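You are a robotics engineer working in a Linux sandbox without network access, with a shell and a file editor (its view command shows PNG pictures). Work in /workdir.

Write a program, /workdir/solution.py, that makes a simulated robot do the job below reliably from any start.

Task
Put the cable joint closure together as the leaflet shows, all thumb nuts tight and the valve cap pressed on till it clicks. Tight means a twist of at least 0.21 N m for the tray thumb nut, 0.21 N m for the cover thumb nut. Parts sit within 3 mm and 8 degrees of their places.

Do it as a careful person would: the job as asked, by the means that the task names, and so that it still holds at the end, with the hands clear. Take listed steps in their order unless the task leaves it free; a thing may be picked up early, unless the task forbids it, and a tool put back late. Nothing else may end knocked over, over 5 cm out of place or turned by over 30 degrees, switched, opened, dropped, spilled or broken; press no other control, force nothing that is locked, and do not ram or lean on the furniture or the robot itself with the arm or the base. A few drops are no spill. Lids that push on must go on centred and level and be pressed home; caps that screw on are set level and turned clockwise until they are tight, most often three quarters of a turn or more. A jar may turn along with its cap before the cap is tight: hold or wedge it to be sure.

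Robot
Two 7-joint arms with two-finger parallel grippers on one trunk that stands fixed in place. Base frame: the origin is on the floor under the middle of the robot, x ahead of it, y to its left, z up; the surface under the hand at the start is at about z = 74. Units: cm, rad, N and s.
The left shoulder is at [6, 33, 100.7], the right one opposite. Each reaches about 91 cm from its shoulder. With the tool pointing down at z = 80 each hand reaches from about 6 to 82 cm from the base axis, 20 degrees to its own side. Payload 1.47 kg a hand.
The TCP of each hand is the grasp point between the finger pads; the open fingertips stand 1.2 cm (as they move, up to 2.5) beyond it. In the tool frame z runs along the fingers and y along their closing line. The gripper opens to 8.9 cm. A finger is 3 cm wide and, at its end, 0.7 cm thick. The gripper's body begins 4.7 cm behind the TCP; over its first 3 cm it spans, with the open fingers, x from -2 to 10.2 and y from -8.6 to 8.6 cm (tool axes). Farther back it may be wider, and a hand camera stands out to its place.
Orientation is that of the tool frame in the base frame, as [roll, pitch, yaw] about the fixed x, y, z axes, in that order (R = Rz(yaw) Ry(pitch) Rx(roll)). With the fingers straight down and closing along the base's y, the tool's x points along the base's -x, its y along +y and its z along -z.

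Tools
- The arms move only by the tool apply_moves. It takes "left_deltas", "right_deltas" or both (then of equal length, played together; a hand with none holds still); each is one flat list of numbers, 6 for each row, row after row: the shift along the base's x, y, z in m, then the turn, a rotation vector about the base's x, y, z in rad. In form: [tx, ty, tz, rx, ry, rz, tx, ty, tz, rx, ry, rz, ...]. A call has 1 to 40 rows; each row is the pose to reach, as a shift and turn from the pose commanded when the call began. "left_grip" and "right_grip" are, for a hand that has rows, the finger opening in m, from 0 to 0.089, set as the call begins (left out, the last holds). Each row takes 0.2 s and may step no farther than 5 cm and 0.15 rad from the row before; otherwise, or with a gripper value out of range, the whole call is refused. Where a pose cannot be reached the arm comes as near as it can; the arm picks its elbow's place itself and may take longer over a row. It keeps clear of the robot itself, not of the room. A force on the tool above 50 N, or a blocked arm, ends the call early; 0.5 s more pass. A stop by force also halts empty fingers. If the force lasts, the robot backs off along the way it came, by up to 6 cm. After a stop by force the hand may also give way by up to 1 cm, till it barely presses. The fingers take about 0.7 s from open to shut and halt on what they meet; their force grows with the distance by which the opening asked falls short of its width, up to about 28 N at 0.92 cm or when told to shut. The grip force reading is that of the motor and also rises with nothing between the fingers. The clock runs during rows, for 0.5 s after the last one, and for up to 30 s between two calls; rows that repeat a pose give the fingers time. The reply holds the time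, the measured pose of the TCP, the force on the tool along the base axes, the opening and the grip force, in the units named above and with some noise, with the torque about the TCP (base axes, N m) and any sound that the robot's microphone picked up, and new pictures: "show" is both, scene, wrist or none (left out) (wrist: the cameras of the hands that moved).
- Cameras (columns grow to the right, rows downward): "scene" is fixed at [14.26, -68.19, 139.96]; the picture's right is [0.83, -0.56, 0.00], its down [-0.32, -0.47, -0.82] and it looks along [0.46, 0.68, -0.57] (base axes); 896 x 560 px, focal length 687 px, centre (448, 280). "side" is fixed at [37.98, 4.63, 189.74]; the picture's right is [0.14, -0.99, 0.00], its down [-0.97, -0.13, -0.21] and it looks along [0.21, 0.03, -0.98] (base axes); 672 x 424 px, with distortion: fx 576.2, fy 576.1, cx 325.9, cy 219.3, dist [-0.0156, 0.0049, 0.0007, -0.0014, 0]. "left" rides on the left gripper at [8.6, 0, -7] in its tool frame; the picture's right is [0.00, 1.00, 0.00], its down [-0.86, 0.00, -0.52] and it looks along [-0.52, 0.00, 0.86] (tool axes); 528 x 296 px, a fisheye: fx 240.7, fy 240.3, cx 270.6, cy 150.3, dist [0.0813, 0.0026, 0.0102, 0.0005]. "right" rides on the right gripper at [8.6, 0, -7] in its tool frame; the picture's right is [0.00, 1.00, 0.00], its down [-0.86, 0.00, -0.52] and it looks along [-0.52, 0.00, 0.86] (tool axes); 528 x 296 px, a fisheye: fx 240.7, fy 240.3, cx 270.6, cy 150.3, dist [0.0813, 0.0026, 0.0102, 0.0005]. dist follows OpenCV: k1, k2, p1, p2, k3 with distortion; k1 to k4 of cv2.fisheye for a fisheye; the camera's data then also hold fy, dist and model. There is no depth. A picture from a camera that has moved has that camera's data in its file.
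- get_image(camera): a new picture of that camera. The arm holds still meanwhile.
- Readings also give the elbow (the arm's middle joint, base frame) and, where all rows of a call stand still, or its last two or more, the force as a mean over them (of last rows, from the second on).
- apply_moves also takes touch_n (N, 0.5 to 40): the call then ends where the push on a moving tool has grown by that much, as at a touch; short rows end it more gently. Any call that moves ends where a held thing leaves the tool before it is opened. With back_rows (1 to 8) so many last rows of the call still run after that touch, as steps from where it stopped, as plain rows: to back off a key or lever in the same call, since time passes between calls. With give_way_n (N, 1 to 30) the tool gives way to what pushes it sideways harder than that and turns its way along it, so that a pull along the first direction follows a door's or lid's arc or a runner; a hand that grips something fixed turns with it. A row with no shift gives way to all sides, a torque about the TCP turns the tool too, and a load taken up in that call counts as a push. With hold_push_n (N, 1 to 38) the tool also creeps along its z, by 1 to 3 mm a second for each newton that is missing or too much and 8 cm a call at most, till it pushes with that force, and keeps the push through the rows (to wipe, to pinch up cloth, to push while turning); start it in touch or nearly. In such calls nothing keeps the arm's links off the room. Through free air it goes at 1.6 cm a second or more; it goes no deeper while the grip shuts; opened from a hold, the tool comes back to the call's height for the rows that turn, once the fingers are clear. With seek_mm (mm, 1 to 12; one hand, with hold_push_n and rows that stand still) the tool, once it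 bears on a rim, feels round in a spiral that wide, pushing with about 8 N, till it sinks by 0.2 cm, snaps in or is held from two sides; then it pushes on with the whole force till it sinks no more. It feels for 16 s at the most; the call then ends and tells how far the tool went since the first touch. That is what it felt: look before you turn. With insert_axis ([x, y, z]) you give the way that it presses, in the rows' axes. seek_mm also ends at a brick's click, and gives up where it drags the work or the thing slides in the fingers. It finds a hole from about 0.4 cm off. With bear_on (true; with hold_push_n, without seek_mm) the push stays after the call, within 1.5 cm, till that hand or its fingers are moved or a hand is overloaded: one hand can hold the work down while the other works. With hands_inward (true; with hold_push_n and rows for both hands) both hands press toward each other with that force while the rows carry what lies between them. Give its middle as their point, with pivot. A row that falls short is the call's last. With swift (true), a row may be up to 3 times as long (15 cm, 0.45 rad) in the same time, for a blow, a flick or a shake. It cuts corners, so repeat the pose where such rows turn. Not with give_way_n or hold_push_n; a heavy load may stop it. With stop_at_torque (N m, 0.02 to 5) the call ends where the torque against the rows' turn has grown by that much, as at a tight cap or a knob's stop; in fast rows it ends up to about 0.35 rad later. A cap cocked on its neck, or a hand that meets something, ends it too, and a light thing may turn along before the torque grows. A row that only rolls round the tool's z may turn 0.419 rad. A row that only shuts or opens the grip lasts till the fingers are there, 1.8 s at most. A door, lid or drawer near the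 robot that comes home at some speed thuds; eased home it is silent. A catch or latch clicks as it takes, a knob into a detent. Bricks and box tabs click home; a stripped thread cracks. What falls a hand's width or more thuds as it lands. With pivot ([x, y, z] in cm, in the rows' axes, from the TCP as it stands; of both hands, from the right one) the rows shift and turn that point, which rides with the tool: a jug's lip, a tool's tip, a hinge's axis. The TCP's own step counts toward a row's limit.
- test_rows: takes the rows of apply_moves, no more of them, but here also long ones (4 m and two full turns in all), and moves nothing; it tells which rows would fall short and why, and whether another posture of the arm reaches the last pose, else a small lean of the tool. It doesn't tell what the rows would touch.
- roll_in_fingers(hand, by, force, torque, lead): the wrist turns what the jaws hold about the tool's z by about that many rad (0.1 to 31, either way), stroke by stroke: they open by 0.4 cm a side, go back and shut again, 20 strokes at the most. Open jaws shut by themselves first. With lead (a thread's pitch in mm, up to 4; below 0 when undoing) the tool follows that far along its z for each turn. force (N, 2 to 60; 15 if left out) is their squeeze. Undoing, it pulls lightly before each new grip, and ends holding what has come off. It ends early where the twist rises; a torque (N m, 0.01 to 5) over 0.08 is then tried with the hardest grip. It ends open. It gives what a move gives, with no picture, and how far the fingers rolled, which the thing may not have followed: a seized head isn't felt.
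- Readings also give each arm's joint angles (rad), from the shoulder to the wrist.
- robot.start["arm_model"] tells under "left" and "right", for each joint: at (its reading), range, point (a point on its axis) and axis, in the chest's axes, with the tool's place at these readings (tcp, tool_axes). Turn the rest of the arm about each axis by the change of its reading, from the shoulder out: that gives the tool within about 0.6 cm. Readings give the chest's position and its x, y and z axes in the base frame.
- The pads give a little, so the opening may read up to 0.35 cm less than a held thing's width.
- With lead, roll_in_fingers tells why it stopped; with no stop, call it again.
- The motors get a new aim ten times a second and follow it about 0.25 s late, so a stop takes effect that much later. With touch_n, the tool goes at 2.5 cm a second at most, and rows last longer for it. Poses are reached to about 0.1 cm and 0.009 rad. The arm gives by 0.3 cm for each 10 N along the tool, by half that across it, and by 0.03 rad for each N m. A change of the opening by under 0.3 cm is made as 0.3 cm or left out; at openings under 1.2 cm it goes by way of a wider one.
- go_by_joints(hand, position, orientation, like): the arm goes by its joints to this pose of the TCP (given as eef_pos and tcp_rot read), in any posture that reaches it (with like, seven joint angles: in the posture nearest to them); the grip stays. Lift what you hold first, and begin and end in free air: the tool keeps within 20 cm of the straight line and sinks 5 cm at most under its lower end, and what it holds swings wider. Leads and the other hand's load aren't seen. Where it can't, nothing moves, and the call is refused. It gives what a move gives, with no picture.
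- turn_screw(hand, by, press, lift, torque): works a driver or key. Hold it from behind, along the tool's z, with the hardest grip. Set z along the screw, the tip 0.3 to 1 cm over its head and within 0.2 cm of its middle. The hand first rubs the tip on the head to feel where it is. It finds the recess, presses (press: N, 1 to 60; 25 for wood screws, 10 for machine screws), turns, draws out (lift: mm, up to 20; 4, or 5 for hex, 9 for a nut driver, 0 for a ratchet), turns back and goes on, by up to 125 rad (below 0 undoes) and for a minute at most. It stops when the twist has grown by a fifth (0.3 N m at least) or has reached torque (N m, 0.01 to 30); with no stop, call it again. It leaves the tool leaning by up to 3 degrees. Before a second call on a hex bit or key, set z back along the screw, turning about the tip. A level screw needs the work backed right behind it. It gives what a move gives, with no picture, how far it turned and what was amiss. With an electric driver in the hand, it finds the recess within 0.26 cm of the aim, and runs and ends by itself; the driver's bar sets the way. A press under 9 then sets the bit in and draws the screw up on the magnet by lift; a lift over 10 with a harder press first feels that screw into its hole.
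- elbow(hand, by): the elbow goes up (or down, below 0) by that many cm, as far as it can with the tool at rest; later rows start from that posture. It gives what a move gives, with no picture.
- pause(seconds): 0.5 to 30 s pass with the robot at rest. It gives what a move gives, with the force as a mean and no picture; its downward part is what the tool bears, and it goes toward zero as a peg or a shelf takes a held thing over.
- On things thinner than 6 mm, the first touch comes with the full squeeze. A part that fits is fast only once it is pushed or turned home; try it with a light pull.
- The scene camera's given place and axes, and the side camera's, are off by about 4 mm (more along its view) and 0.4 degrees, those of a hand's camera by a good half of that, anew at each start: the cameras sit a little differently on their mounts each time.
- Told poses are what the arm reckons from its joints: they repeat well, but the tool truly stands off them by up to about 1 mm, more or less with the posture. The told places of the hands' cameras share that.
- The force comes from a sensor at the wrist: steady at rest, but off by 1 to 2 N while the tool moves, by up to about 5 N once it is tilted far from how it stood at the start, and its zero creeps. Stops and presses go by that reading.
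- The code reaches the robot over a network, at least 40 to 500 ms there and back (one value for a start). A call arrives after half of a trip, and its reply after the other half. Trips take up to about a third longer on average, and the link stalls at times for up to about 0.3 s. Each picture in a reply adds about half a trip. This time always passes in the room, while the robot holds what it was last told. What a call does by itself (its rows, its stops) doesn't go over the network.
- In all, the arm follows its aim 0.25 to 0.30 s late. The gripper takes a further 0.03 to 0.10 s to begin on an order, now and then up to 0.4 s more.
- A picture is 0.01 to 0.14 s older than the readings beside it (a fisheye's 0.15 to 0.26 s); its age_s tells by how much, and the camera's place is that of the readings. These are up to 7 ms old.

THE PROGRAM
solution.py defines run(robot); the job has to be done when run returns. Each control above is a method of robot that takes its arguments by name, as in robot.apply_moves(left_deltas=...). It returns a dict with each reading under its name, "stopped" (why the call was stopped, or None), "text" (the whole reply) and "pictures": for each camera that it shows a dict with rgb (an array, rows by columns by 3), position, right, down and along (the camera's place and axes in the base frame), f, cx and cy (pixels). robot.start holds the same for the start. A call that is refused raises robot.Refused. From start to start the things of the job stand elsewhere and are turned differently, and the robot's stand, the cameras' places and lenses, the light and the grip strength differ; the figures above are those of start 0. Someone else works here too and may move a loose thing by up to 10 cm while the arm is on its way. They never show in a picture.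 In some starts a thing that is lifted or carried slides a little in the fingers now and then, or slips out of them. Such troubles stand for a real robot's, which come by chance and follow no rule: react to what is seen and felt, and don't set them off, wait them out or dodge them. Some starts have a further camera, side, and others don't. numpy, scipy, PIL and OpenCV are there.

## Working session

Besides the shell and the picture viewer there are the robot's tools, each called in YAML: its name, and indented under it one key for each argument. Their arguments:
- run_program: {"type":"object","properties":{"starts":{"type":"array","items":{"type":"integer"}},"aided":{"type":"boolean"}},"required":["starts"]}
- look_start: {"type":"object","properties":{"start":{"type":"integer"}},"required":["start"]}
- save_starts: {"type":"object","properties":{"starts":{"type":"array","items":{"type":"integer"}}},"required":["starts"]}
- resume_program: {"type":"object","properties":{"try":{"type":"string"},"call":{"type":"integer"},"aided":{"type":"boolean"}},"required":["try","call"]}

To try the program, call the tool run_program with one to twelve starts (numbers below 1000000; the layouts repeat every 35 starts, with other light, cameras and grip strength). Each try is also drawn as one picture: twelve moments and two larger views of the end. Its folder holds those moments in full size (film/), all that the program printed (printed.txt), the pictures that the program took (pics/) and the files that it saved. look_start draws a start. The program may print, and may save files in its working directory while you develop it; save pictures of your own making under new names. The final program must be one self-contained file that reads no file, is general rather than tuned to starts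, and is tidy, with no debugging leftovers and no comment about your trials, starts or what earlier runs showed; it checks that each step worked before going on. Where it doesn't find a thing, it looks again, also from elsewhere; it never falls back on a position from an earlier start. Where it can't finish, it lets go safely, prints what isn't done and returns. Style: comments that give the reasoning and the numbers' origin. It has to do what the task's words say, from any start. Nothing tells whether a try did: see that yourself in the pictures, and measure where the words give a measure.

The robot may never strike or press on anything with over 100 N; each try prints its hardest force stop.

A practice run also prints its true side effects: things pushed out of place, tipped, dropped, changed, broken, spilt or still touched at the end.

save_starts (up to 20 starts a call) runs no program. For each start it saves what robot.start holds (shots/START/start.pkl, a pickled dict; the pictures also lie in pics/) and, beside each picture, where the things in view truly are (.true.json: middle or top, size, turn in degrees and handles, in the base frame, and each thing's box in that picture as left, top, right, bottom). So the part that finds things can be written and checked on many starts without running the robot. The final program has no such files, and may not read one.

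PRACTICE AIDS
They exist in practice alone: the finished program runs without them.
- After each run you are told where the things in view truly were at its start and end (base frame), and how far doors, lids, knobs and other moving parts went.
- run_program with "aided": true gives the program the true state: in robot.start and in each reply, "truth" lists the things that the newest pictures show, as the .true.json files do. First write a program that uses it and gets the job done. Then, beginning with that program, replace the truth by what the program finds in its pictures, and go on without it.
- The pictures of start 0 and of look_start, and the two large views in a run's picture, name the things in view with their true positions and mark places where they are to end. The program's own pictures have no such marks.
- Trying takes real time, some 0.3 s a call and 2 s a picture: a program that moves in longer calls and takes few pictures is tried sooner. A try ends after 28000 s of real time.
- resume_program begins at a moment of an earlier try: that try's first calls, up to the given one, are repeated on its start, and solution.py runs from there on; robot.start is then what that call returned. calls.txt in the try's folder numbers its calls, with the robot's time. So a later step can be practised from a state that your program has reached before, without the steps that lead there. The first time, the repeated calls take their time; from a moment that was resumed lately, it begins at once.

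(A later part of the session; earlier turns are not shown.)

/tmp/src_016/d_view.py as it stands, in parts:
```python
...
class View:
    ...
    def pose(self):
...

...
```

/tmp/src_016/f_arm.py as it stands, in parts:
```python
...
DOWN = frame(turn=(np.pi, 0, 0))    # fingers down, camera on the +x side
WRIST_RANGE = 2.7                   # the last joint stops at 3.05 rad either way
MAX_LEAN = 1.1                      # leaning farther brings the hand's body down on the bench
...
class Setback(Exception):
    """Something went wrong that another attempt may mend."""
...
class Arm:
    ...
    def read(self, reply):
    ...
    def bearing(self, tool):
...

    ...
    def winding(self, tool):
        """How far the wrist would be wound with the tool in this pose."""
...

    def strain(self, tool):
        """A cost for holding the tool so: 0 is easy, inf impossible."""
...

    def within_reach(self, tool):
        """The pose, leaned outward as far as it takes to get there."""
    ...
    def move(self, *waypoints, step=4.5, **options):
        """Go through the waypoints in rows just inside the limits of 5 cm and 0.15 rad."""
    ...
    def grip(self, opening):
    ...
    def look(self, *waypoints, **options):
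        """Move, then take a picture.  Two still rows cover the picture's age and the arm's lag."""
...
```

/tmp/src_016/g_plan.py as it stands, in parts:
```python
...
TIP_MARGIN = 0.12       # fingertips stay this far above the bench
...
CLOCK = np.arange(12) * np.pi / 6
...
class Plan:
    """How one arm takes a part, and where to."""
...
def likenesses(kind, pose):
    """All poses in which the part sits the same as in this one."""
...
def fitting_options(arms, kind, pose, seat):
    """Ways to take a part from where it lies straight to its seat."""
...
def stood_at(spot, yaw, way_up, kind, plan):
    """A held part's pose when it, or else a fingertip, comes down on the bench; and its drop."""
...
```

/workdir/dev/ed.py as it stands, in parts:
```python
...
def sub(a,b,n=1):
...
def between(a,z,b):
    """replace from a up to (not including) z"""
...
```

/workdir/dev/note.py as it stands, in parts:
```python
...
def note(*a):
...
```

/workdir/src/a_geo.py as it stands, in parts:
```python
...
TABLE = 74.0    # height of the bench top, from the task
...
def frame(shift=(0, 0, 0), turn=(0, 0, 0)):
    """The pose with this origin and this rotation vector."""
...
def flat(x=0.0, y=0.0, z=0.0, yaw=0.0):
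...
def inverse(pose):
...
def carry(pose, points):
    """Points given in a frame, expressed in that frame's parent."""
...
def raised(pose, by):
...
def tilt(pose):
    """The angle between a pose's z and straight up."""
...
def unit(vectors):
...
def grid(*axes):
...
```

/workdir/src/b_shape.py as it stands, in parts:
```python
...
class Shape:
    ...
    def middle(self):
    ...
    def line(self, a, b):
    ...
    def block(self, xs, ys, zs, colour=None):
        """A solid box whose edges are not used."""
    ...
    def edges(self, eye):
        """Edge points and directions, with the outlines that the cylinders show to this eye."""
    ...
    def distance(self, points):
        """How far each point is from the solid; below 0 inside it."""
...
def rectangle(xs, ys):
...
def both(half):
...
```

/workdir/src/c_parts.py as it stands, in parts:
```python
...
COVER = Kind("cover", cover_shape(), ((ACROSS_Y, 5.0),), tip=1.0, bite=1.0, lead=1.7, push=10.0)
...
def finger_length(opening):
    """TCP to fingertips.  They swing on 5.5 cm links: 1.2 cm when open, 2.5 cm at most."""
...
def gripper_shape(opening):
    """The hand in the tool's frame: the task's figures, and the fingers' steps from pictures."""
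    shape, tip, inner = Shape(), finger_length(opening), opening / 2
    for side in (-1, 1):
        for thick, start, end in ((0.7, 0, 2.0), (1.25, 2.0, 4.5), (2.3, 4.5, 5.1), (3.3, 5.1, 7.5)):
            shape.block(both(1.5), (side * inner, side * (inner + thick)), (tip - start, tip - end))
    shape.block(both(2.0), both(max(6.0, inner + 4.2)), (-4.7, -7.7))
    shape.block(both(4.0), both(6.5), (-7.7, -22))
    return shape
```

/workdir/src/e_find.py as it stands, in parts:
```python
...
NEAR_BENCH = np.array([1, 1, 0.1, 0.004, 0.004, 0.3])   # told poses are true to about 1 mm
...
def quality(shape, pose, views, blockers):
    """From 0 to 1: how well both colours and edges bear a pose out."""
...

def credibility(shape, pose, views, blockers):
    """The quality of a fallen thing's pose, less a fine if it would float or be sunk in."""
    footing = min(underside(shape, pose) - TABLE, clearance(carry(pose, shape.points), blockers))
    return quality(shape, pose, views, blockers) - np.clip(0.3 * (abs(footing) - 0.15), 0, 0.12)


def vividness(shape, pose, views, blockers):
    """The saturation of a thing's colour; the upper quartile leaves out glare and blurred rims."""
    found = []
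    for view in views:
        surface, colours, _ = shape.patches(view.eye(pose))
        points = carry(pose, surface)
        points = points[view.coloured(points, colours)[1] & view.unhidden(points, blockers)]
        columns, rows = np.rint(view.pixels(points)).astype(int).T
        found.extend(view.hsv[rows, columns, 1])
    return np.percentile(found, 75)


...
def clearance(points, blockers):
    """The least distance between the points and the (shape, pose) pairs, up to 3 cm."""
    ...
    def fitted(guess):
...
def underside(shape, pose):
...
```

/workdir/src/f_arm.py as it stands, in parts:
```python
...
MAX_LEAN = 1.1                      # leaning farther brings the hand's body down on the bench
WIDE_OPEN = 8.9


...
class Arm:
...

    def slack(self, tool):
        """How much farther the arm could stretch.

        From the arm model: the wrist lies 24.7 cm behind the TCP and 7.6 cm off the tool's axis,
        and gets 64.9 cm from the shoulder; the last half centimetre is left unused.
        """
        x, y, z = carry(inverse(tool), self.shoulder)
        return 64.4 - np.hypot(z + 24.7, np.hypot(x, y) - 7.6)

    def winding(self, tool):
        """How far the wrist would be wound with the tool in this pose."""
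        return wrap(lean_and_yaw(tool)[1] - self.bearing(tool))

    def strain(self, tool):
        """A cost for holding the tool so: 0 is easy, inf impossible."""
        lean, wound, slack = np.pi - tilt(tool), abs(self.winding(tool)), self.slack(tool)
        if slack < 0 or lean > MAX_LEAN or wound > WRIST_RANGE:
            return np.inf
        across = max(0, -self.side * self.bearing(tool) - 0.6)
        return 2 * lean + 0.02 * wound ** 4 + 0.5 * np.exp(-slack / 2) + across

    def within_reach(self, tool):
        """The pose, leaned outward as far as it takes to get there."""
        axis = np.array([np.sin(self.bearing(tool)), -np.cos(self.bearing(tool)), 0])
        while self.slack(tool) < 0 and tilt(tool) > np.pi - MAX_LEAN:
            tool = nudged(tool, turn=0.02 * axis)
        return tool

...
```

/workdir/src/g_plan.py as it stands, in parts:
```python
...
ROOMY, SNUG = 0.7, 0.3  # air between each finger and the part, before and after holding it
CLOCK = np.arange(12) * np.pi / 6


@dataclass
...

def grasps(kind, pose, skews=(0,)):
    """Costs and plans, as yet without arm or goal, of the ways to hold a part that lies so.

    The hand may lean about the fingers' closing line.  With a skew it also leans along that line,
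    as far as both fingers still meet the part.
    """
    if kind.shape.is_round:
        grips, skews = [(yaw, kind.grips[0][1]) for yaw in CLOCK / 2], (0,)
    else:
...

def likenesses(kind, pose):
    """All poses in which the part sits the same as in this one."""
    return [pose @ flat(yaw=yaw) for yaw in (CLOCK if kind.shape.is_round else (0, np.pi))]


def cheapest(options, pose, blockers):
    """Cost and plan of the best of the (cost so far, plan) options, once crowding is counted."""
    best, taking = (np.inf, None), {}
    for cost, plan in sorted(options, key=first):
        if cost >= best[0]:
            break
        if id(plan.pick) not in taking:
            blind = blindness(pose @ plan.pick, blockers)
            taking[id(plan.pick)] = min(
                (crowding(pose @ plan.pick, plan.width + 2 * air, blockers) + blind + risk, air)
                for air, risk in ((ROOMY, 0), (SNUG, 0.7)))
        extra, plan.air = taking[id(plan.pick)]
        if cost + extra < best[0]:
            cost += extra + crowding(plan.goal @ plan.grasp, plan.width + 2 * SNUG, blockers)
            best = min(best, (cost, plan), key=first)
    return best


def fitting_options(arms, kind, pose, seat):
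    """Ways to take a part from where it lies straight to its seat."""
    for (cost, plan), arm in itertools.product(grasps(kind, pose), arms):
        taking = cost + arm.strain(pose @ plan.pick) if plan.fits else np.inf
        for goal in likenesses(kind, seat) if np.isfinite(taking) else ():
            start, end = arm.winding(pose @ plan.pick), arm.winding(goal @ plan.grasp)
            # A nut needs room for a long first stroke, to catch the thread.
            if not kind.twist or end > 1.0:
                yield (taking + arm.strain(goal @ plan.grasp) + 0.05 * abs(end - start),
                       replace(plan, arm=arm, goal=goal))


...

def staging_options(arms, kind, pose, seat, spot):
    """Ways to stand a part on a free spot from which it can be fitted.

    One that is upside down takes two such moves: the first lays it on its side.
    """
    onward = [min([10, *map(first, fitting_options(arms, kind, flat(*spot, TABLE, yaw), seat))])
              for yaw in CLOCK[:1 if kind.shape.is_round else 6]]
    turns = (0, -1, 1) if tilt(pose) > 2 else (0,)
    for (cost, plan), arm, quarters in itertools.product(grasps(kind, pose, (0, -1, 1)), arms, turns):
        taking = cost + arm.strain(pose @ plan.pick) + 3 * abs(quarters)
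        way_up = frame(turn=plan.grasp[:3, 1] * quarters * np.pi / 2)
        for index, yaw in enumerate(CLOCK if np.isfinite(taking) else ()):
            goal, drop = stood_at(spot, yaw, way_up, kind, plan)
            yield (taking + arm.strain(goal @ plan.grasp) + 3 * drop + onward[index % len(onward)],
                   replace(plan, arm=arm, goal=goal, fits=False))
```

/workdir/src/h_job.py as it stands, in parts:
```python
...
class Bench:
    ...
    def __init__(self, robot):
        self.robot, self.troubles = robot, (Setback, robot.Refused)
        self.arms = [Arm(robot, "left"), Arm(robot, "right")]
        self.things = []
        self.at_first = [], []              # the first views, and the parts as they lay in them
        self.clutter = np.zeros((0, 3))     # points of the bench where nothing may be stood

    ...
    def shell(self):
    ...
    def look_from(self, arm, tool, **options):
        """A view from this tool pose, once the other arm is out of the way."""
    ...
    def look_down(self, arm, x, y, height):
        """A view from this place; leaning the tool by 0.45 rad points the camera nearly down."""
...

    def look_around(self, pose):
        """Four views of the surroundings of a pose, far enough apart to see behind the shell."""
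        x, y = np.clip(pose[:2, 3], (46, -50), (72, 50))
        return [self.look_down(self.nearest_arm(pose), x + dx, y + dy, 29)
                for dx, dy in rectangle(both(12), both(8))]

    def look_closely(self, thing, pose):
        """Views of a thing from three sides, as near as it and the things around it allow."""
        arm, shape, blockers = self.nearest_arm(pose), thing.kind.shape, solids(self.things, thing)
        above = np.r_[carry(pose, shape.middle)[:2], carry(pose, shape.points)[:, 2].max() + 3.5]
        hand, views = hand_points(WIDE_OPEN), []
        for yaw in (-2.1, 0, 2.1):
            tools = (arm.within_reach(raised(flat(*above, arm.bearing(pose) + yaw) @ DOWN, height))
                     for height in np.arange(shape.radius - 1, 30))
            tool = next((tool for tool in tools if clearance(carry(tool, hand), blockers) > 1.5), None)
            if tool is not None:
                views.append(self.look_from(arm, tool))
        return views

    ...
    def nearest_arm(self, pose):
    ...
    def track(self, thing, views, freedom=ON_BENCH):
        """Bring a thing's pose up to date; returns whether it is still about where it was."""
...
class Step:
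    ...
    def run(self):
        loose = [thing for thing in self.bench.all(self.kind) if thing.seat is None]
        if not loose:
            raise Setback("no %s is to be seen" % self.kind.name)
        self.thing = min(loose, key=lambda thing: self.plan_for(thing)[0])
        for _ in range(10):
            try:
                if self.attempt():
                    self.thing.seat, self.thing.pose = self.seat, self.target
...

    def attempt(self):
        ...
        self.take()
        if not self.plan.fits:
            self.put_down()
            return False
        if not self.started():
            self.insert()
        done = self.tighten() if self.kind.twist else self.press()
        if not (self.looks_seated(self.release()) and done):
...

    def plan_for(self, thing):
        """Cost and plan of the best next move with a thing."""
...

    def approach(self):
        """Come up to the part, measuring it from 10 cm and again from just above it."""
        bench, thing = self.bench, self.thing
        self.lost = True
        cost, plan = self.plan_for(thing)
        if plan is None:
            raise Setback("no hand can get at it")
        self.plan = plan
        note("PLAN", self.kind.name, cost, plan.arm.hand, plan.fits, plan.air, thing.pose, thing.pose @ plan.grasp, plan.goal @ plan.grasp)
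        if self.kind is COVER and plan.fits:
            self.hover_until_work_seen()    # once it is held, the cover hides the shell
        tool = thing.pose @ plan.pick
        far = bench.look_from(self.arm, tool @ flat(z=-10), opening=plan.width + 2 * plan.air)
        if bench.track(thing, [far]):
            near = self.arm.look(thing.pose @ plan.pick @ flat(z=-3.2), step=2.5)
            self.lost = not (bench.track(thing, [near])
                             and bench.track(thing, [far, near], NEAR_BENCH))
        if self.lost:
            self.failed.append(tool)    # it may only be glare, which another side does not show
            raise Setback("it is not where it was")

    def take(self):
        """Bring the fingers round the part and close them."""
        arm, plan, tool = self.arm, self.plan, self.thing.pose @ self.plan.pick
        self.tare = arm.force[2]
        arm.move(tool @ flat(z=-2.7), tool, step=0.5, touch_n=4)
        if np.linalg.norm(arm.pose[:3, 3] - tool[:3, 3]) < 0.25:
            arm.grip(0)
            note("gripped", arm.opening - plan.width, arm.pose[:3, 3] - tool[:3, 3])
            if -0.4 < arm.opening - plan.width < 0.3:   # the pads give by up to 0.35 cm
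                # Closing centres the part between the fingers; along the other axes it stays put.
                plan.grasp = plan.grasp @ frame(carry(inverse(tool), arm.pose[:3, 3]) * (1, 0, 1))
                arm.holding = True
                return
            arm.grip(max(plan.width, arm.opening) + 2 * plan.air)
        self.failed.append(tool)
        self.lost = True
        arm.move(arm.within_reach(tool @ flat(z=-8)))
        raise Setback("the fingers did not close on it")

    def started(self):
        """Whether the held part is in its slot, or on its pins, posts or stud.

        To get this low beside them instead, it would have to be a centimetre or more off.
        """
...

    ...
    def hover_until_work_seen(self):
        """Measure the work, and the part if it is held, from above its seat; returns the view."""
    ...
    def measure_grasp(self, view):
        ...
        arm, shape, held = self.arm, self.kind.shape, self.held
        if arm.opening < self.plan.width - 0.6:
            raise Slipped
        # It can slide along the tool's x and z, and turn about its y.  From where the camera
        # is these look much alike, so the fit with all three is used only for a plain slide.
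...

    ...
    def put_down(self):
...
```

```bash
cd /workdir && cat mock.py && cat dr.py
```

```text
"""Crude kinematic stand-in, only to smoke-test solution.py.  mock.py RUN [event ...]
events: move:KIND  slip:KIND:roll,pitch  slide:KIND:dx,dz,ry  shell:CALL  steps:0,1,2"""
import sys,os,pickle,runpy,numpy as np,cv2
from scipy.spatial.transform import Rotation
d='/tmp/mock%d'%int(os.environ.get('M',0)); os.makedirs(d,exist_ok=True); os.chdir(d)
if os.path.exists('log.pks'): os.remove('log.pks')
S=runpy.run_path('/workdir/solution.py'); globals().update({k:v for k,v in S.items() if not k.startswith('_')})
K={k.name:k for k in S.values() if isinstance(k,Kind)}
L=[]
with open(f'/workdir/runs/{sys.argv[1]}/log.pks','rb') as f:
    while True:
        e=pickle.load(f)
        if len(e.get('things',()))>=20 and any(t[0]=='brown tray' for t in e['things']): break
        L.append(e)
W=[Thing(K[n],p.copy()) for n,p,_ in e['things']]
EV=[a.split(':') for a in sys.argv[2:]]
for ev in EV:
    if ev[0]=='steps': STEPS[:]=[STEPS[int(i)] for i in ev[1].split(',')]
ALL=list(STEPS); rng=np.random.default_rng(1)
RGB=dict(mat=(140,172,195),red=(200,35,35),orange=(230,110,30),yellow=(230,195,40),brassy=(230,195,40),lime=(130,170,50),green=(40,150,70),blue=(40,80,200),white=(225,225,222),pale=(185,185,185),grey=(140,140,142),colourless=(220,220,218),any=(170,160,150),dark=(62,62,64))
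RGB=np.array([RGB.get(c,(150,150,150)) for c in COLOURS],float)
def event(name,kind):
    for ev in EV:
        if ev[0]==name and ev[1].replace('_',' ')==kind: EV.remove(ev); print('EVENT',ev); return [float(x) for x in ev[2].split(',')] if ev[2:] else [0]
class Refused(Exception): pass
class Hand: pass
class Robot:
    Refused=Refused
    def __init__(s):
        s.base={k:v for k,v in L[0]['state'].items()}; s.H={}; s.t=0; s.n=0
        for h in('left','right'):
            a=s.H[h]=Hand(); a.pic=[e['pic'] for e in L if e['cam']==h][0]
            a.T=frame(s.base[h+'_eef_pos'],Rotation.from_euler('xyz',s.base[h+'_tcp_rot']).as_rotvec()); a.cam=Camera(a.pic,a.T)
            a.w=8.9; a.held=None; a.side=1 if h=='left' else -1; a.wound=s.base[h+'_joint angles'][6]*a.side; a.F=0; a.Tz=0
            uv=(grid(np.arange(296),np.arange(528))[:,::-1]-a.cam.centre)/a.cam.focal; r=np.hypot(*uv.T); th=np.linspace(0,1.4,300)
            th=np.interp(r,th*np.polyval(a.cam.stretch,th**2),th); a.rays=np.c_[uv/r[:,None]*np.sin(th)[:,None],np.cos(th)]
        s.start=s.reply(None,'',['left','right'])
    def render(s,a):
        C=a.T@a.cam.mount; R=a.rays@C[:3,:3].T; o=C[:3,3]
        depth=np.where(R[:,2]<0,(TABLE-o[2])/np.minimum(R[:,2],-1e-6),1e4); im=np.tile(RGB[0],(len(R),1)); hit=o+R*depth[:,None]
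        im[(hit[:,0]<25)|(hit[:,0]>100)]=(120,100,130)
        for sh,P,dull in [(t.kind.shape,t.pose,t.kind in DULLER) for t in W]+[(gripper_shape(a.w),a.T,True)]:
            m=carry(P,sh.middle)-o; idx=np.flatnonzero((m@m-(R@m)**2<sh.radius**2)&(R@m>-sh.radius))
            eye=carry(inverse(P),o); pts=eye+R[idx]@P[:3,:3]
            B=Shape(); B.block(*zip(sh.low,sh.high)); k=np.isfinite(B.entry(eye,pts)); idx,pts=idx[k],pts[k]
            if not len(idx): continue
            E=sh._entries(eye,pts,0); t=E.min(0); k=t<depth[idx]; which=E.argmin(0)[k]; p=eye+(pts[k]-eye)*t[k,None]
            top=np.r_[sh.boxes[:,1,2],sh.rods[:,4]][which]; low=np.r_[sh.boxes[:,0,2],sh.rods[:,3]][which]
            xs=np.r_[sh.boxes[:,:,0],np.full((len(sh.rods),2),99)][which]
            shade=np.where((abs(p[:,2]-top)<1e-3)|(abs(p[:,2]-low)<1e-3),1,np.where(abs(p[:,:1]-xs).min(1)<1e-3,.82,.7))
            c=RGB[np.array(sh.box_colours+sh.rod_colours)[which]]*shade[:,None]; im[idx[k]]=(.62*c+.38*c.max(1,keepdims=True))*.6 if dull else c; depth[idx[k]]=t[k]
        im=cv2.GaussianBlur(im.reshape(296,528,3),(0,0),.7)+rng.normal(0,1.5,(296,528,3))
        return {**a.pic,'rgb':np.clip(im,0,255).astype('u1')}
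    def reply(s,stopped,text,show):
        o=dict(s.base,stopped=stopped,text=text+('\n'+stopped if stopped else ''),time_s=round(s.t,1),pictures={h:s.render(s.H[h]) for h in show})
        o['text']=o['text'].strip() or 'time_s'
        for h,a in s.H.items():
            o.update({h+'_eef_pos':a.T[:3,3].round(2).tolist(),h+'_tcp_rot':Rotation.from_matrix(a.T[:3,:3]).as_euler('xyz').round(3).tolist(),h+'_width':round(a.w,2),h+'_contact_force':[0,0,a.F],h+'_wrist_torque':[0,0,round(a.Tz,2)],h+'_joint angles':[0,.5,rng.choice([0,0,0,.9]),0,0,0,float(a.wound*a.side)]})
        return o
    def seat_of(s,t):
        for k,seat in ALL:
            if k is t.kind and gap(W[0].pose@seat,t.pose)<1: return W[0].pose@seat
    def floor(s,t):
        g=s.seat_of(t)
        if g is None: return t.pose[2,3]+TABLE-underside(t.kind.shape,t.pose)
        if gap(g,t.pose)>.3: return g[2,3]+t.kind.lead
        return g[2,3]+(max(0,.55-getattr(t,'turn',0)/62.8) if t.kind.twist else 0)
    def goto(s,a,T):
        rel=lambda T:lean_and_yaw(T)[1]-np.arctan2(T[1,3]-33*a.side,T[0,3]-6)
        a.wound+=wrap(rel(T)-a.wound); a.T=T
        assert abs(a.wound)<3.4,('wrist',a.wound)
    def elbow(s,hand,by): return s.reply(None,'',[])
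    def go_by_joints(s,hand,position,orientation,like):
        a=s.H[hand]; a.T=frame(position,Rotation.from_euler('xyz',orientation).as_rotvec()); a.wound=0
        if a.held: a.held.pose=a.T@a.rel
        return s.reply(None,'',[])
    def apply_moves(s,**k):
        import json; json.dumps(k); s.n+=1
        if event('shell',str(s.n)):
            D=nudged(W[0].pose,(2,5,0),(0,0,.1))@inverse(W[0].pose)
            for t in [t for t in W if t is W[0] or (s.seat_of(t) is not None and all(t is not a.held for a in s.H.values()))]: t.pose=D@t.pose
        h='left' if 'left_deltas' in k else 'right'; a=s.H[h]; rows=np.reshape(k[h+'_deltas'],(-1,6)); T0=a.T; stopped=None; text=''; a.F=0
        if h+'_grip' in k:
            w=k[h+'_grip']*100
            if a.held and w>a.w: a.held.pose[2,3]=s.floor(a.held); a.held.pose=settled(a.held.kind.shape,a.held.pose); a.held=None; a.Tz=0
            if not a.held:
                for t in W[1:]:
                    sh=t.kind.shape; ys=np.linspace(-a.w/2,a.w/2,181); P=grid(np.linspace(-1.5,1.5,13),ys,finger_length(a.w)-np.arange(0,2,.25))
                    if gap(t.pose,a.T)>10 or t.kind is LEAFLET: continue
                    y=P[sh.distance(carry(inverse(t.pose)@a.T,P))<0.01,1]
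                    if len(y) and np.ptp(y)>w:
                        w=np.ptp(y); t.pose=nudged(t.pose,-a.T[:3,1]*(y.max()+y.min())/2); a.held=t; a.rel=inverse(a.T)@t.pose; break
                a.w=w
        poses=[nudged(T0,r[:3]*100,r[3:]) for r in rows]; f=3 if k.get('swift') else 1
        for A,B in zip([T0]+poses,poses):
            tv=turn_between(A,B); roll=np.linalg.norm(np.cross(tv,A[:3,2]))<.02
            if np.linalg.norm((A-B)[:3,3])>5*f or np.linalg.norm(tv)>max(.15*f,.419*roll) or len(rows)>40: raise Refused('row too long')
        for i,T in enumerate(poses):
            t=a.held; dyaw=-turn_between(a.T,T)[2]; s.goto(a,T); s.t+=.2
            if t:
                t.pose=T@a.rel; fl=s.floor(t)
                if t.kind.twist and s.seat_of(t) is not None and t.pose[2,3]<fl+.15:
                    t.turn=getattr(t,'turn',0)+dyaw; a.Tz=min(.35,.02+max(0,t.turn-34)*.4); t.pose[2,3]=fl
                    if a.Tz>k.get('stop_at_torque',9): stopped='stopped: the torque'; break
                if (T@a.rel)[2,3]<fl and 'touch_n' in k: a.T=raised(T,fl-(T@a.rel)[2,3]); t.pose=a.T@a.rel; stopped='stopped: touch'; break
                if k.get('swift') and i==len(poses)//3:
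                    if (v:=event('slide',t.kind.name)): a.rel=nudged(a.rel,(v[0],0,v[1]),(0,v[2],0))
                    elif (v:=event('slip',t.kind.name)):
                        pts=grid(*[np.arange(-8,8.)]*2,[0])+(*T[:2,3],TABLE+1); p=max(pts,key=lambda p:min(sh.box_distance(carry(inverse(P),p)) for sh,P in solids(W,t)))
                        t.pose=flat(*p,rng.uniform(0,6))@frame(turn=np.radians([*v,0])); t.pose[2,3]=s.floor(t); a.held=None; a.w=0; stopped='stopped: the held thing left the tool'; break
            elif k.get('swift'):
                for t in W:
                    if gap(t.pose,T)<8 and T[2,3]<90 and s.n>18 and event('move',t.kind.name):
                        pts=t.pose[:3,3]+8*np.c_[np.cos(np.arange(12)),np.sin(np.arange(12)),np.zeros(12)]
                        t.pose[:3,3]=max(pts,key=lambda p:min(sh.box_distance(carry(inverse(P),p)) for sh,P in solids(W,t)))
        if 'hold_push_n' in k and a.held:
            t=a.held; a.T=raised(a.T,s.floor(t)-(a.T@a.rel)[2,3]); t.pose=a.T@a.rel; a.F=k['hold_push_n']; text='heard: snap'*(t.kind is CAP)
        s.t+=1
        return s.reply(stopped,text,[h] if 'show' in k else [])
try: S['run'](Robot())
finally: sys.tracebacklimit=-1+6
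print('off:',[(k.name,round(min(float(np.linalg.norm((t.pose-W[0].pose@seat)[:3,3])) for t in W if t.kind is k),1)) for k,seat in ALL if min(np.linalg.norm((t.pose-W[0].pose@seat)[:3,3]) for t in W if t.kind is k)>.3],'unused',EV)
import sys,re,itertools
# one line per step of a drop test
AB={'it is not where it was':'moved','the fingers did not close on it':'noclose','it has slid in the fingers':'slid','it did not go in':'noin','it is not home yet':'nothome','it slipped out of the fingers':'slip','no hand can get at it':'nohand','it is nowhere to be seen':'unseen','something lies where it was to be stood':'occupied','it is stuck':'stuck'}
for r in sys.argv[1:]:
    print('==',r); ev=[]; n=0
    for l in open(f'/workdir/runs/{r}/trace.txt'):
        m=re.match(r'(\d+) t=',l)
        if m: n=m[1]
        P=re.search(r'<([-\d.]+),([-\d.]+),([-\d.]+) y([-\d.]+) t([-\d.]+)>',l)
        ps=P and '<%.0f,%.0f,%.1f t%.0f>'%tuple(float(P[i]) for i in(1,2,3,5))
        if l.startswith('# SETBACK DROP'): ev.append(f'DROP@{n}')
        elif l.startswith('# SETBACK RESULT'):
            ev=[k+(f'x{c}' if (c:=len(list(g)))>1 else '') for k,g in itertools.groupby(ev)]
            print(l[17:].split(' the ')[0].strip()[:34],'|',' '.join(ev).replace(' slip','',1)[:int(__import__('os').environ.get('W',230))]); ev=[]
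        elif l.startswith('# SETBACK'): ev.append(next((v for k,v in AB.items() if k in l),l.strip()[-28:]))
        elif l.startswith('# found again'): ev.append(ps)
        elif l.startswith('# PLAN') and ' False ' in l: ev.append(f'stage@{n}')
```

```bash
cd /workdir && cp -r src /tmp/src_c5 && cat > /tmp/e1.py <<'EOF'
exec(open('/workdir/dev/ed.py').read())
# ---- perception
between('def credibility(','def vividness(','''def credibility(shape, pose, views, blockers):
    """The quality of a fallen thing's pose, less fines if it would be sunk in or afloat."""
    above, room = underside(shape, pose) - TABLE, clearance(carry(pose, shape.points), blockers)
    faults = np.array([-above, -room, min(above, room)])
    return quality(shape, pose, views, blockers) - np.clip(0.3 * (faults - 0.15), 0, 0.12).sum()


''')
# ---- kinematics
between('    def slack(self, tool):','    def winding(','''    def slack(self, tool):
        """How much farther the arm could stretch.

        From the arm model: the wrist lies 24.7 cm behind the TCP and 7.6 cm off the tool's axis,
        and gets 64.9 cm from the shoulder; the last half centimetre is left unused.
        """
        x, y, z = carry(inverse(tool), self.shoulder)
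        return 64.4 - np.hypot(z + 24.7, np.hypot(x, y) - 7.6)

    def outward(self, pose):
        """How much of a pose's z points away from the shoulder."""
        return pose[:2, 2] @ unit(pose[:2, 3] - self.shoulder[:2])

''')
between('    def strain(self, tool):','    def within_reach(','''    def strain(self, tool):
        """A cost for holding the tool so, and for backing off from there: inf is impossible."""
        lean, wound, slack = np.pi - tilt(tool), abs(self.winding(tool)), self.slack(tool)
        # The wrist bends less far toward or away from the shoulder than it rolls to the side.
        if slack < 0 or lean > MAX_LEAN or wound > WRIST_RANGE or abs(self.outward(tool)) > 0.55:
            return np.inf
        # The elbow's stop keeps the wrist some 28 cm from the shoulder.
        if self.slack(tool @ flat(z=-4)) < -0.5 or self.slack(tool @ flat(z=-10)) > 36:
            return np.inf
        across = max(0, -self.side * self.bearing(tool) - 0.6)
        return 2 * lean + 0.02 * wound ** 4 + 0.5 * np.exp(-slack / 2) + across

''')
sub('shape.block(both(4.0), both(6.5), (-7.7, -22))','shape.block(both(4.0), both(6.5), (-7.7, -30))')
# ---- planner
between('def grasps(kind, pose','def likenesses(','''def holds(kind, anyhow):
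    """Cost, width and place in the part's frame of each way to hold it, and whether it will do
    for fitting.  The fingers close along the place's y."""
    shape, usual = kind.shape, kind.grips[0][1]
    is_tray = 6 < shape.high[0] < 8
    # A tray that lies far off is taken by its near end, a part in a corner with the fingers' edges.
    offsets = (0, -2.5, 2.5, -5, 5) if is_tray else (0, -1, 1) if anyhow else (0,)
    for offset in offsets:
        cost = 0.02 * offset ** 2 if is_tray else abs(offset)
        for yaw, width in [(yaw, usual) for yaw in CLOCK / 2] if shape.is_round else kind.grips:
            place = flat(z=kind.tip + kind.bite, yaw=yaw) @ flat(offset)
            yield cost + 0.5 * (width != usual), width, place, width == usual
        # By top and underside; a tray then stands on edge, and is taken near that edge.
        for y in both(2.1) if is_tray else (0,):
            yield cost + 1, shape.high[2], frame((offset, y, shape.middle[2]), QUARTER_ROLL), False


def grasps(kind, pose, anyhow=False):
    """Costs and plans, as yet without arm or goal, of the ways to take a part that lies so.

    The hand may lean about the fingers' closing line.  If any grasp will do, it may also lean
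    along that line, as far as both fingers still meet the part.
    """
    floor = max(TABLE + TIP_MARGIN, underside(kind.shape, pose) + min(kind.tip, TIP_MARGIN))
    skews = (0, -1, 1) if anyhow and not kind.shape.is_round else (0,)
    for (cost, width, place, usual), flip, lean, skew in itertools.product(
            holds(kind, anyhow), (0, np.pi), np.arange(-12, 12) * np.pi / 12, skews):
        fits = usual and abs(lean) < (0.01 if kind.twist else 0.3) and not skew
        square = place @ flat(yaw=flip) @ frame(turn=(0, lean, 0)) @ DOWN
        askew = square @ frame(turn=(skew * min(0.4, 1.2 * kind.bite / width), 0, 0))
        tool = pose @ askew
        if tilt(tool) < np.pi - MAX_LEAN or not (fits or anyhow):
            continue
        # A leaning finger reaches lowest with one corner, so that corner is brought to the part.
        tool = tool @ frame((tool[2, 0], 0, kind.bite - finger_length(width)))
        corners = grid(both(1.5), both(width / 2 + 1), [finger_length(width)])
        rise = max(0, floor - carry(tool, corners)[:, 2].min())
        pick = inverse(pose) @ raised(tool, rise)
        if fits:
            pick = raised(pick, max(0, kind.tip - carry(pick, corners)[:, 2].min()))
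        grasp = square @ inverse(askew) @ pick
        yield cost + 4 * abs(skew) + looseness(kind, grasp, width), Plan(pick, grasp, width, fits)


def looseness(kind, grasp, width):
    """A cost for having little of the part between the pads; their grid's cells are 0.05 cm2."""
    pad = grid(np.linspace(-1.35, 1.35, 10), [0], finger_length(width) - np.arange(0.1, 2, 1 / 6))
    cells = (kind.shape.distance(carry(grasp, pad)) < 0).sum()
    return max(0, 10 - cells) / 2 if cells > 2 else np.inf


''')
sub('''        taking = cost + arm.strain(pose @ plan.pick) if plan.fits else np.inf
''','''        taking = cost + arm.strain(pose @ plan.pick)
''')
between('def staging_options(','','''def ways_up(kind, grasp):
    """The ways up in which a part that is held so can be stood."""
    closing = grasp[:3, 1]
    ways = [frame(turn=closing * quarters * np.pi / 2) for quarters in range(4)]
    if abs(closing[2]) > 0.5:
        # With a finger under it, it cannot be laid flat; but from 30 degrees a tray settles flat.
        ways = [frame(turn=QUARTER_ROLL) @ way for way in ways]
        ways += [frame(turn=(roll, 0, 0)) for roll in both(np.pi / 6) if kind.shape.radius > 5]
    return [way for way in ways if tilt(way @ grasp) > np.pi - MAX_LEAN]


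def staging_options(arms, kind, pose, seat, spot):
    """Ways to stand a part on a free spot from which it can be fitted.

    One that is upside down takes two such moves: the first lays it on its side.  One that lies in
    a corner may have to be carried out as it lies.
    """
    fitting = [min([10, *map(first, fitting_options(arms, kind, flat(*spot, TABLE, yaw), seat))])
               for yaw in CLOCK[:1 if kind.shape.is_round else 6]]
    for (cost, plan), arm in itertools.product(grasps(kind, pose, anyhow=True), arms):
        taking = cost + arm.strain(pose @ plan.pick)
        ways = ways_up(kind, plan.grasp) if np.isfinite(taking) else ()
        for way_up, (index, yaw) in itertools.product(ways, enumerate(CLOCK)):
            goal, drop = stood_at(spot, yaw, way_up, kind, plan)
            onward = fitting[index % len(fitting)] if tilt(goal) < 1 else min(fitting)
            # What is left to turn is best turned by leaning the hand to the side.
            onward += 4.5 * tilt(goal) + 3 * abs(arm.outward(goal))
            yield (taking + arm.strain(goal @ plan.grasp) + 3 * drop + onward,
                   replace(plan, arm=arm, goal=goal, fits=False))


''')
sub("CLOCK = np.arange(12) * np.pi / 6\n","CLOCK = np.arange(12) * np.pi / 6\nQUARTER_ROLL = (np.pi / 2, 0, 0)\n")
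# ---- step
between('    def look_around(self, pose):','    def look_closely(','''    def look_around(self, pose):
        """Four views of the surroundings of a pose, far enough apart to see behind the shell."""
        x, y = np.clip(pose[:2, 3], (46, -50), (72, 50))
        return [self.look_down(self.nearest_arm(pose), x + dx, y + dy, 29)
                for dx, dy in next(self.lookouts)]

''')
sub('''        self.clutter = np.zeros((0, 3))     # points''','''        # Searches take turns between two sets of places, so that a second one sees something new.
        self.lookouts = itertools.cycle([rectangle(both(12), both(8)),
                                         [(-13, 0), (0, -13), (13, 0), (0, 13)]])
        self.clutter = np.zeros((0, 3))     # points''')
sub("        for _ in range(10):\n            try:","        for _ in range(14):\n            try:")
between('    def approach(self):','    def take(self):','''    def approach(self):
        """Come up to the part, measuring it from 10 cm and again from just above it."""
        bench, thing = self.bench, self.thing
        just_found, self.lost = self.lost, True
        plan = self.plan_for(thing)[1]
        if plan is None:
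            raise Setback("no hand can get at it")
        self.plan, tool = plan, thing.pose @ plan.pick
        note("PLAN", self.kind.name, plan.cost, plan.arm.hand, plan.fits, plan.air, thing.pose, thing.pose @ plan.grasp, plan.goal @ plan.grasp, plan.width, plan.goal)
        if self.kind is COVER and plan.fits:
            self.hover_until_work_seen()    # once it is held, the cover hides the shell
        self.failed.append(tool)            # until the part is in the fingers
        far = bench.look_from(self.arm, tool @ flat(z=-10), opening=plan.width + 2 * plan.air)
        # A part in a corner may hardly show from here; then the search's measure has to do.
        if bench.track(thing, [far]) or just_found:
            near = self.arm.look(thing.pose @ plan.pick @ flat(z=-3.2), step=2.5, touch_n=6)
            if bench.track(thing, [near]) and bench.track(thing, [far, near], NEAR_BENCH) or just_found:
                self.lost = False
                return
        raise Setback("it is not where it was")

''')
between('    def take(self):','    def started(','''    def take(self):
        """Bring the fingers round the part and close them."""
        arm, plan, tool = self.arm, self.plan, self.thing.pose @ self.plan.pick
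        self.tare = arm.force[2]
        arm.move(tool @ flat(z=-2.7), tool, step=0.5, touch_n=4)
        # The pads give by up to 0.35 cm.  Merely to be stood elsewhere, it may be held less well.
        leeway = 0.3 if plan.fits else 0.6
        if np.linalg.norm(arm.pose[:3, 3] - tool[:3, 3]) < leeway:
            arm.grip(0)
            note("gripped", arm.opening - plan.width, arm.pose[:3, 3] - tool[:3, 3])
            if -0.1 - leeway < arm.opening - plan.width < leeway and arm.opening > SHUT:
                # Closing centres the part between the fingers; along the other axes it stays put.
                plan.grasp = plan.grasp @ frame(carry(inverse(tool), arm.pose[:3, 3]) * (1, 0, 1))
                arm.holding = True
                self.failed.pop()
                return
            arm.grip(max(plan.width, arm.opening) + 2 * plan.air)
        self.lost = True
        arm.move(arm.within_reach(tool @ flat(z=-8)))
        raise Setback("the fingers did not close on it")

''')
sub("WIDE_OPEN = 8.9\n","WIDE_OPEN, SHUT = 8.9, 0.1          # empty fingers read 0, and 0.25 or more on the lid's edge\n")
sub('''        if arm.opening < self.plan.width - 0.6:
            raise Slipped
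''','''        if arm.opening < SHUT:
            raise Slipped
        if abs(arm.opening - self.plan.width) > 0.6:    # it has swung round
            self.plan.width, self.lost = arm.opening, True
            return False
''')
sub('''        if not self.plan.fits:
            self.put_down()
            return False
''','''        if not self.plan.fits:
            # What is turned over may topple as it is let go, so it gets a good look afterwards.
            self.lost = tilt(self.thing.pose) > 0.3
            self.put_down()
            return False
''')
sub('''            best = min(best, (cost, plan), key=first)
''','''            note(setattr(plan, "cost", cost))
            best = min(best, (cost, plan), key=first)
''')
EOF
python3 /tmp/e1.py; cat dev/note.py; cat plan.py
```

```text
def _fmt(a):
    import numpy as np
    if isinstance(a,np.ndarray) and a.shape==(4,4):
        t=np.degrees(np.arccos(np.clip(abs(a[2,2]) if False else a[2,2],-1,1)))
        return '<%.2f,%.2f,%.2f y%.1f t%.1f>'%(*a[:3,3],np.degrees(np.arctan2(a[1,0],a[0,0])),t)
    if isinstance(a,np.ndarray): return str(a.round(3).tolist()).replace(' ','')
    if isinstance(a,(float,np.floating)): return '%.3f'%a
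    return str(a)
_NOTE=[None]
def note(*a):
    if _NOTE[0] is not False: print('#',*map(_fmt,a),file=_NOTE[0],flush=True)
# planner dry run on the surveyed layouts
exec(open('/workdir/dev/lib.py').read())
import lay
class R:
    start=lay.start(0)
    class Refused(Exception): pass
def bench_of(d):
    S=pickle.load(open(d+'/survey.pkl','rb')); b=Bench(R); b.things=thingsof(S); b.clutter=S['clutter']
    b.all(LEAFLET)[0].pose=pickle.load(open(d+'/leaf.pkl','rb'))
    if not b.all(TRAY_NUT): b.all(COVER_NUT)[0].kind=TRAY_NUT
    return b
DIRS=sorted(glob.glob('/workdir/runs/01[234]_start*'))
if __name__=='__main__':
  for d in DIRS[int(sys.argv[1])::2]:
    b=bench_of(d); t0=time.time(); out=[]
    for k,seat in STEPS:
        st=Step(b,k,seat); loose=[t for t in b.all(k) if t.seat is None]
        (c,p),t=min(((st.plan_for(t),t) for t in loose),key=lambda x:x[0][0])
        if p is None: out.append(k.name+':NONE')
        elif not p.fits or c>3.6:
            room=clearance(carry(t.pose@p.pick,hand_points(p.width+2*p.air)),solids(b.things,t))
            out.append('%s:%.1f%s%d%s(r%.1f)'%(k.name[:7],c,'F' if p.fits else 'S',round(180-np.degrees(tilt(t.pose@p.pick))),'' if np.allclose(p.pick,p.grasp) else 'skew',room))
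        t.seat=seat; t.pose=st.target
    print('%02d'%(int(d[-3:])%35),'%.0fs'%(time.time()-t0),*out,flush=True)
```

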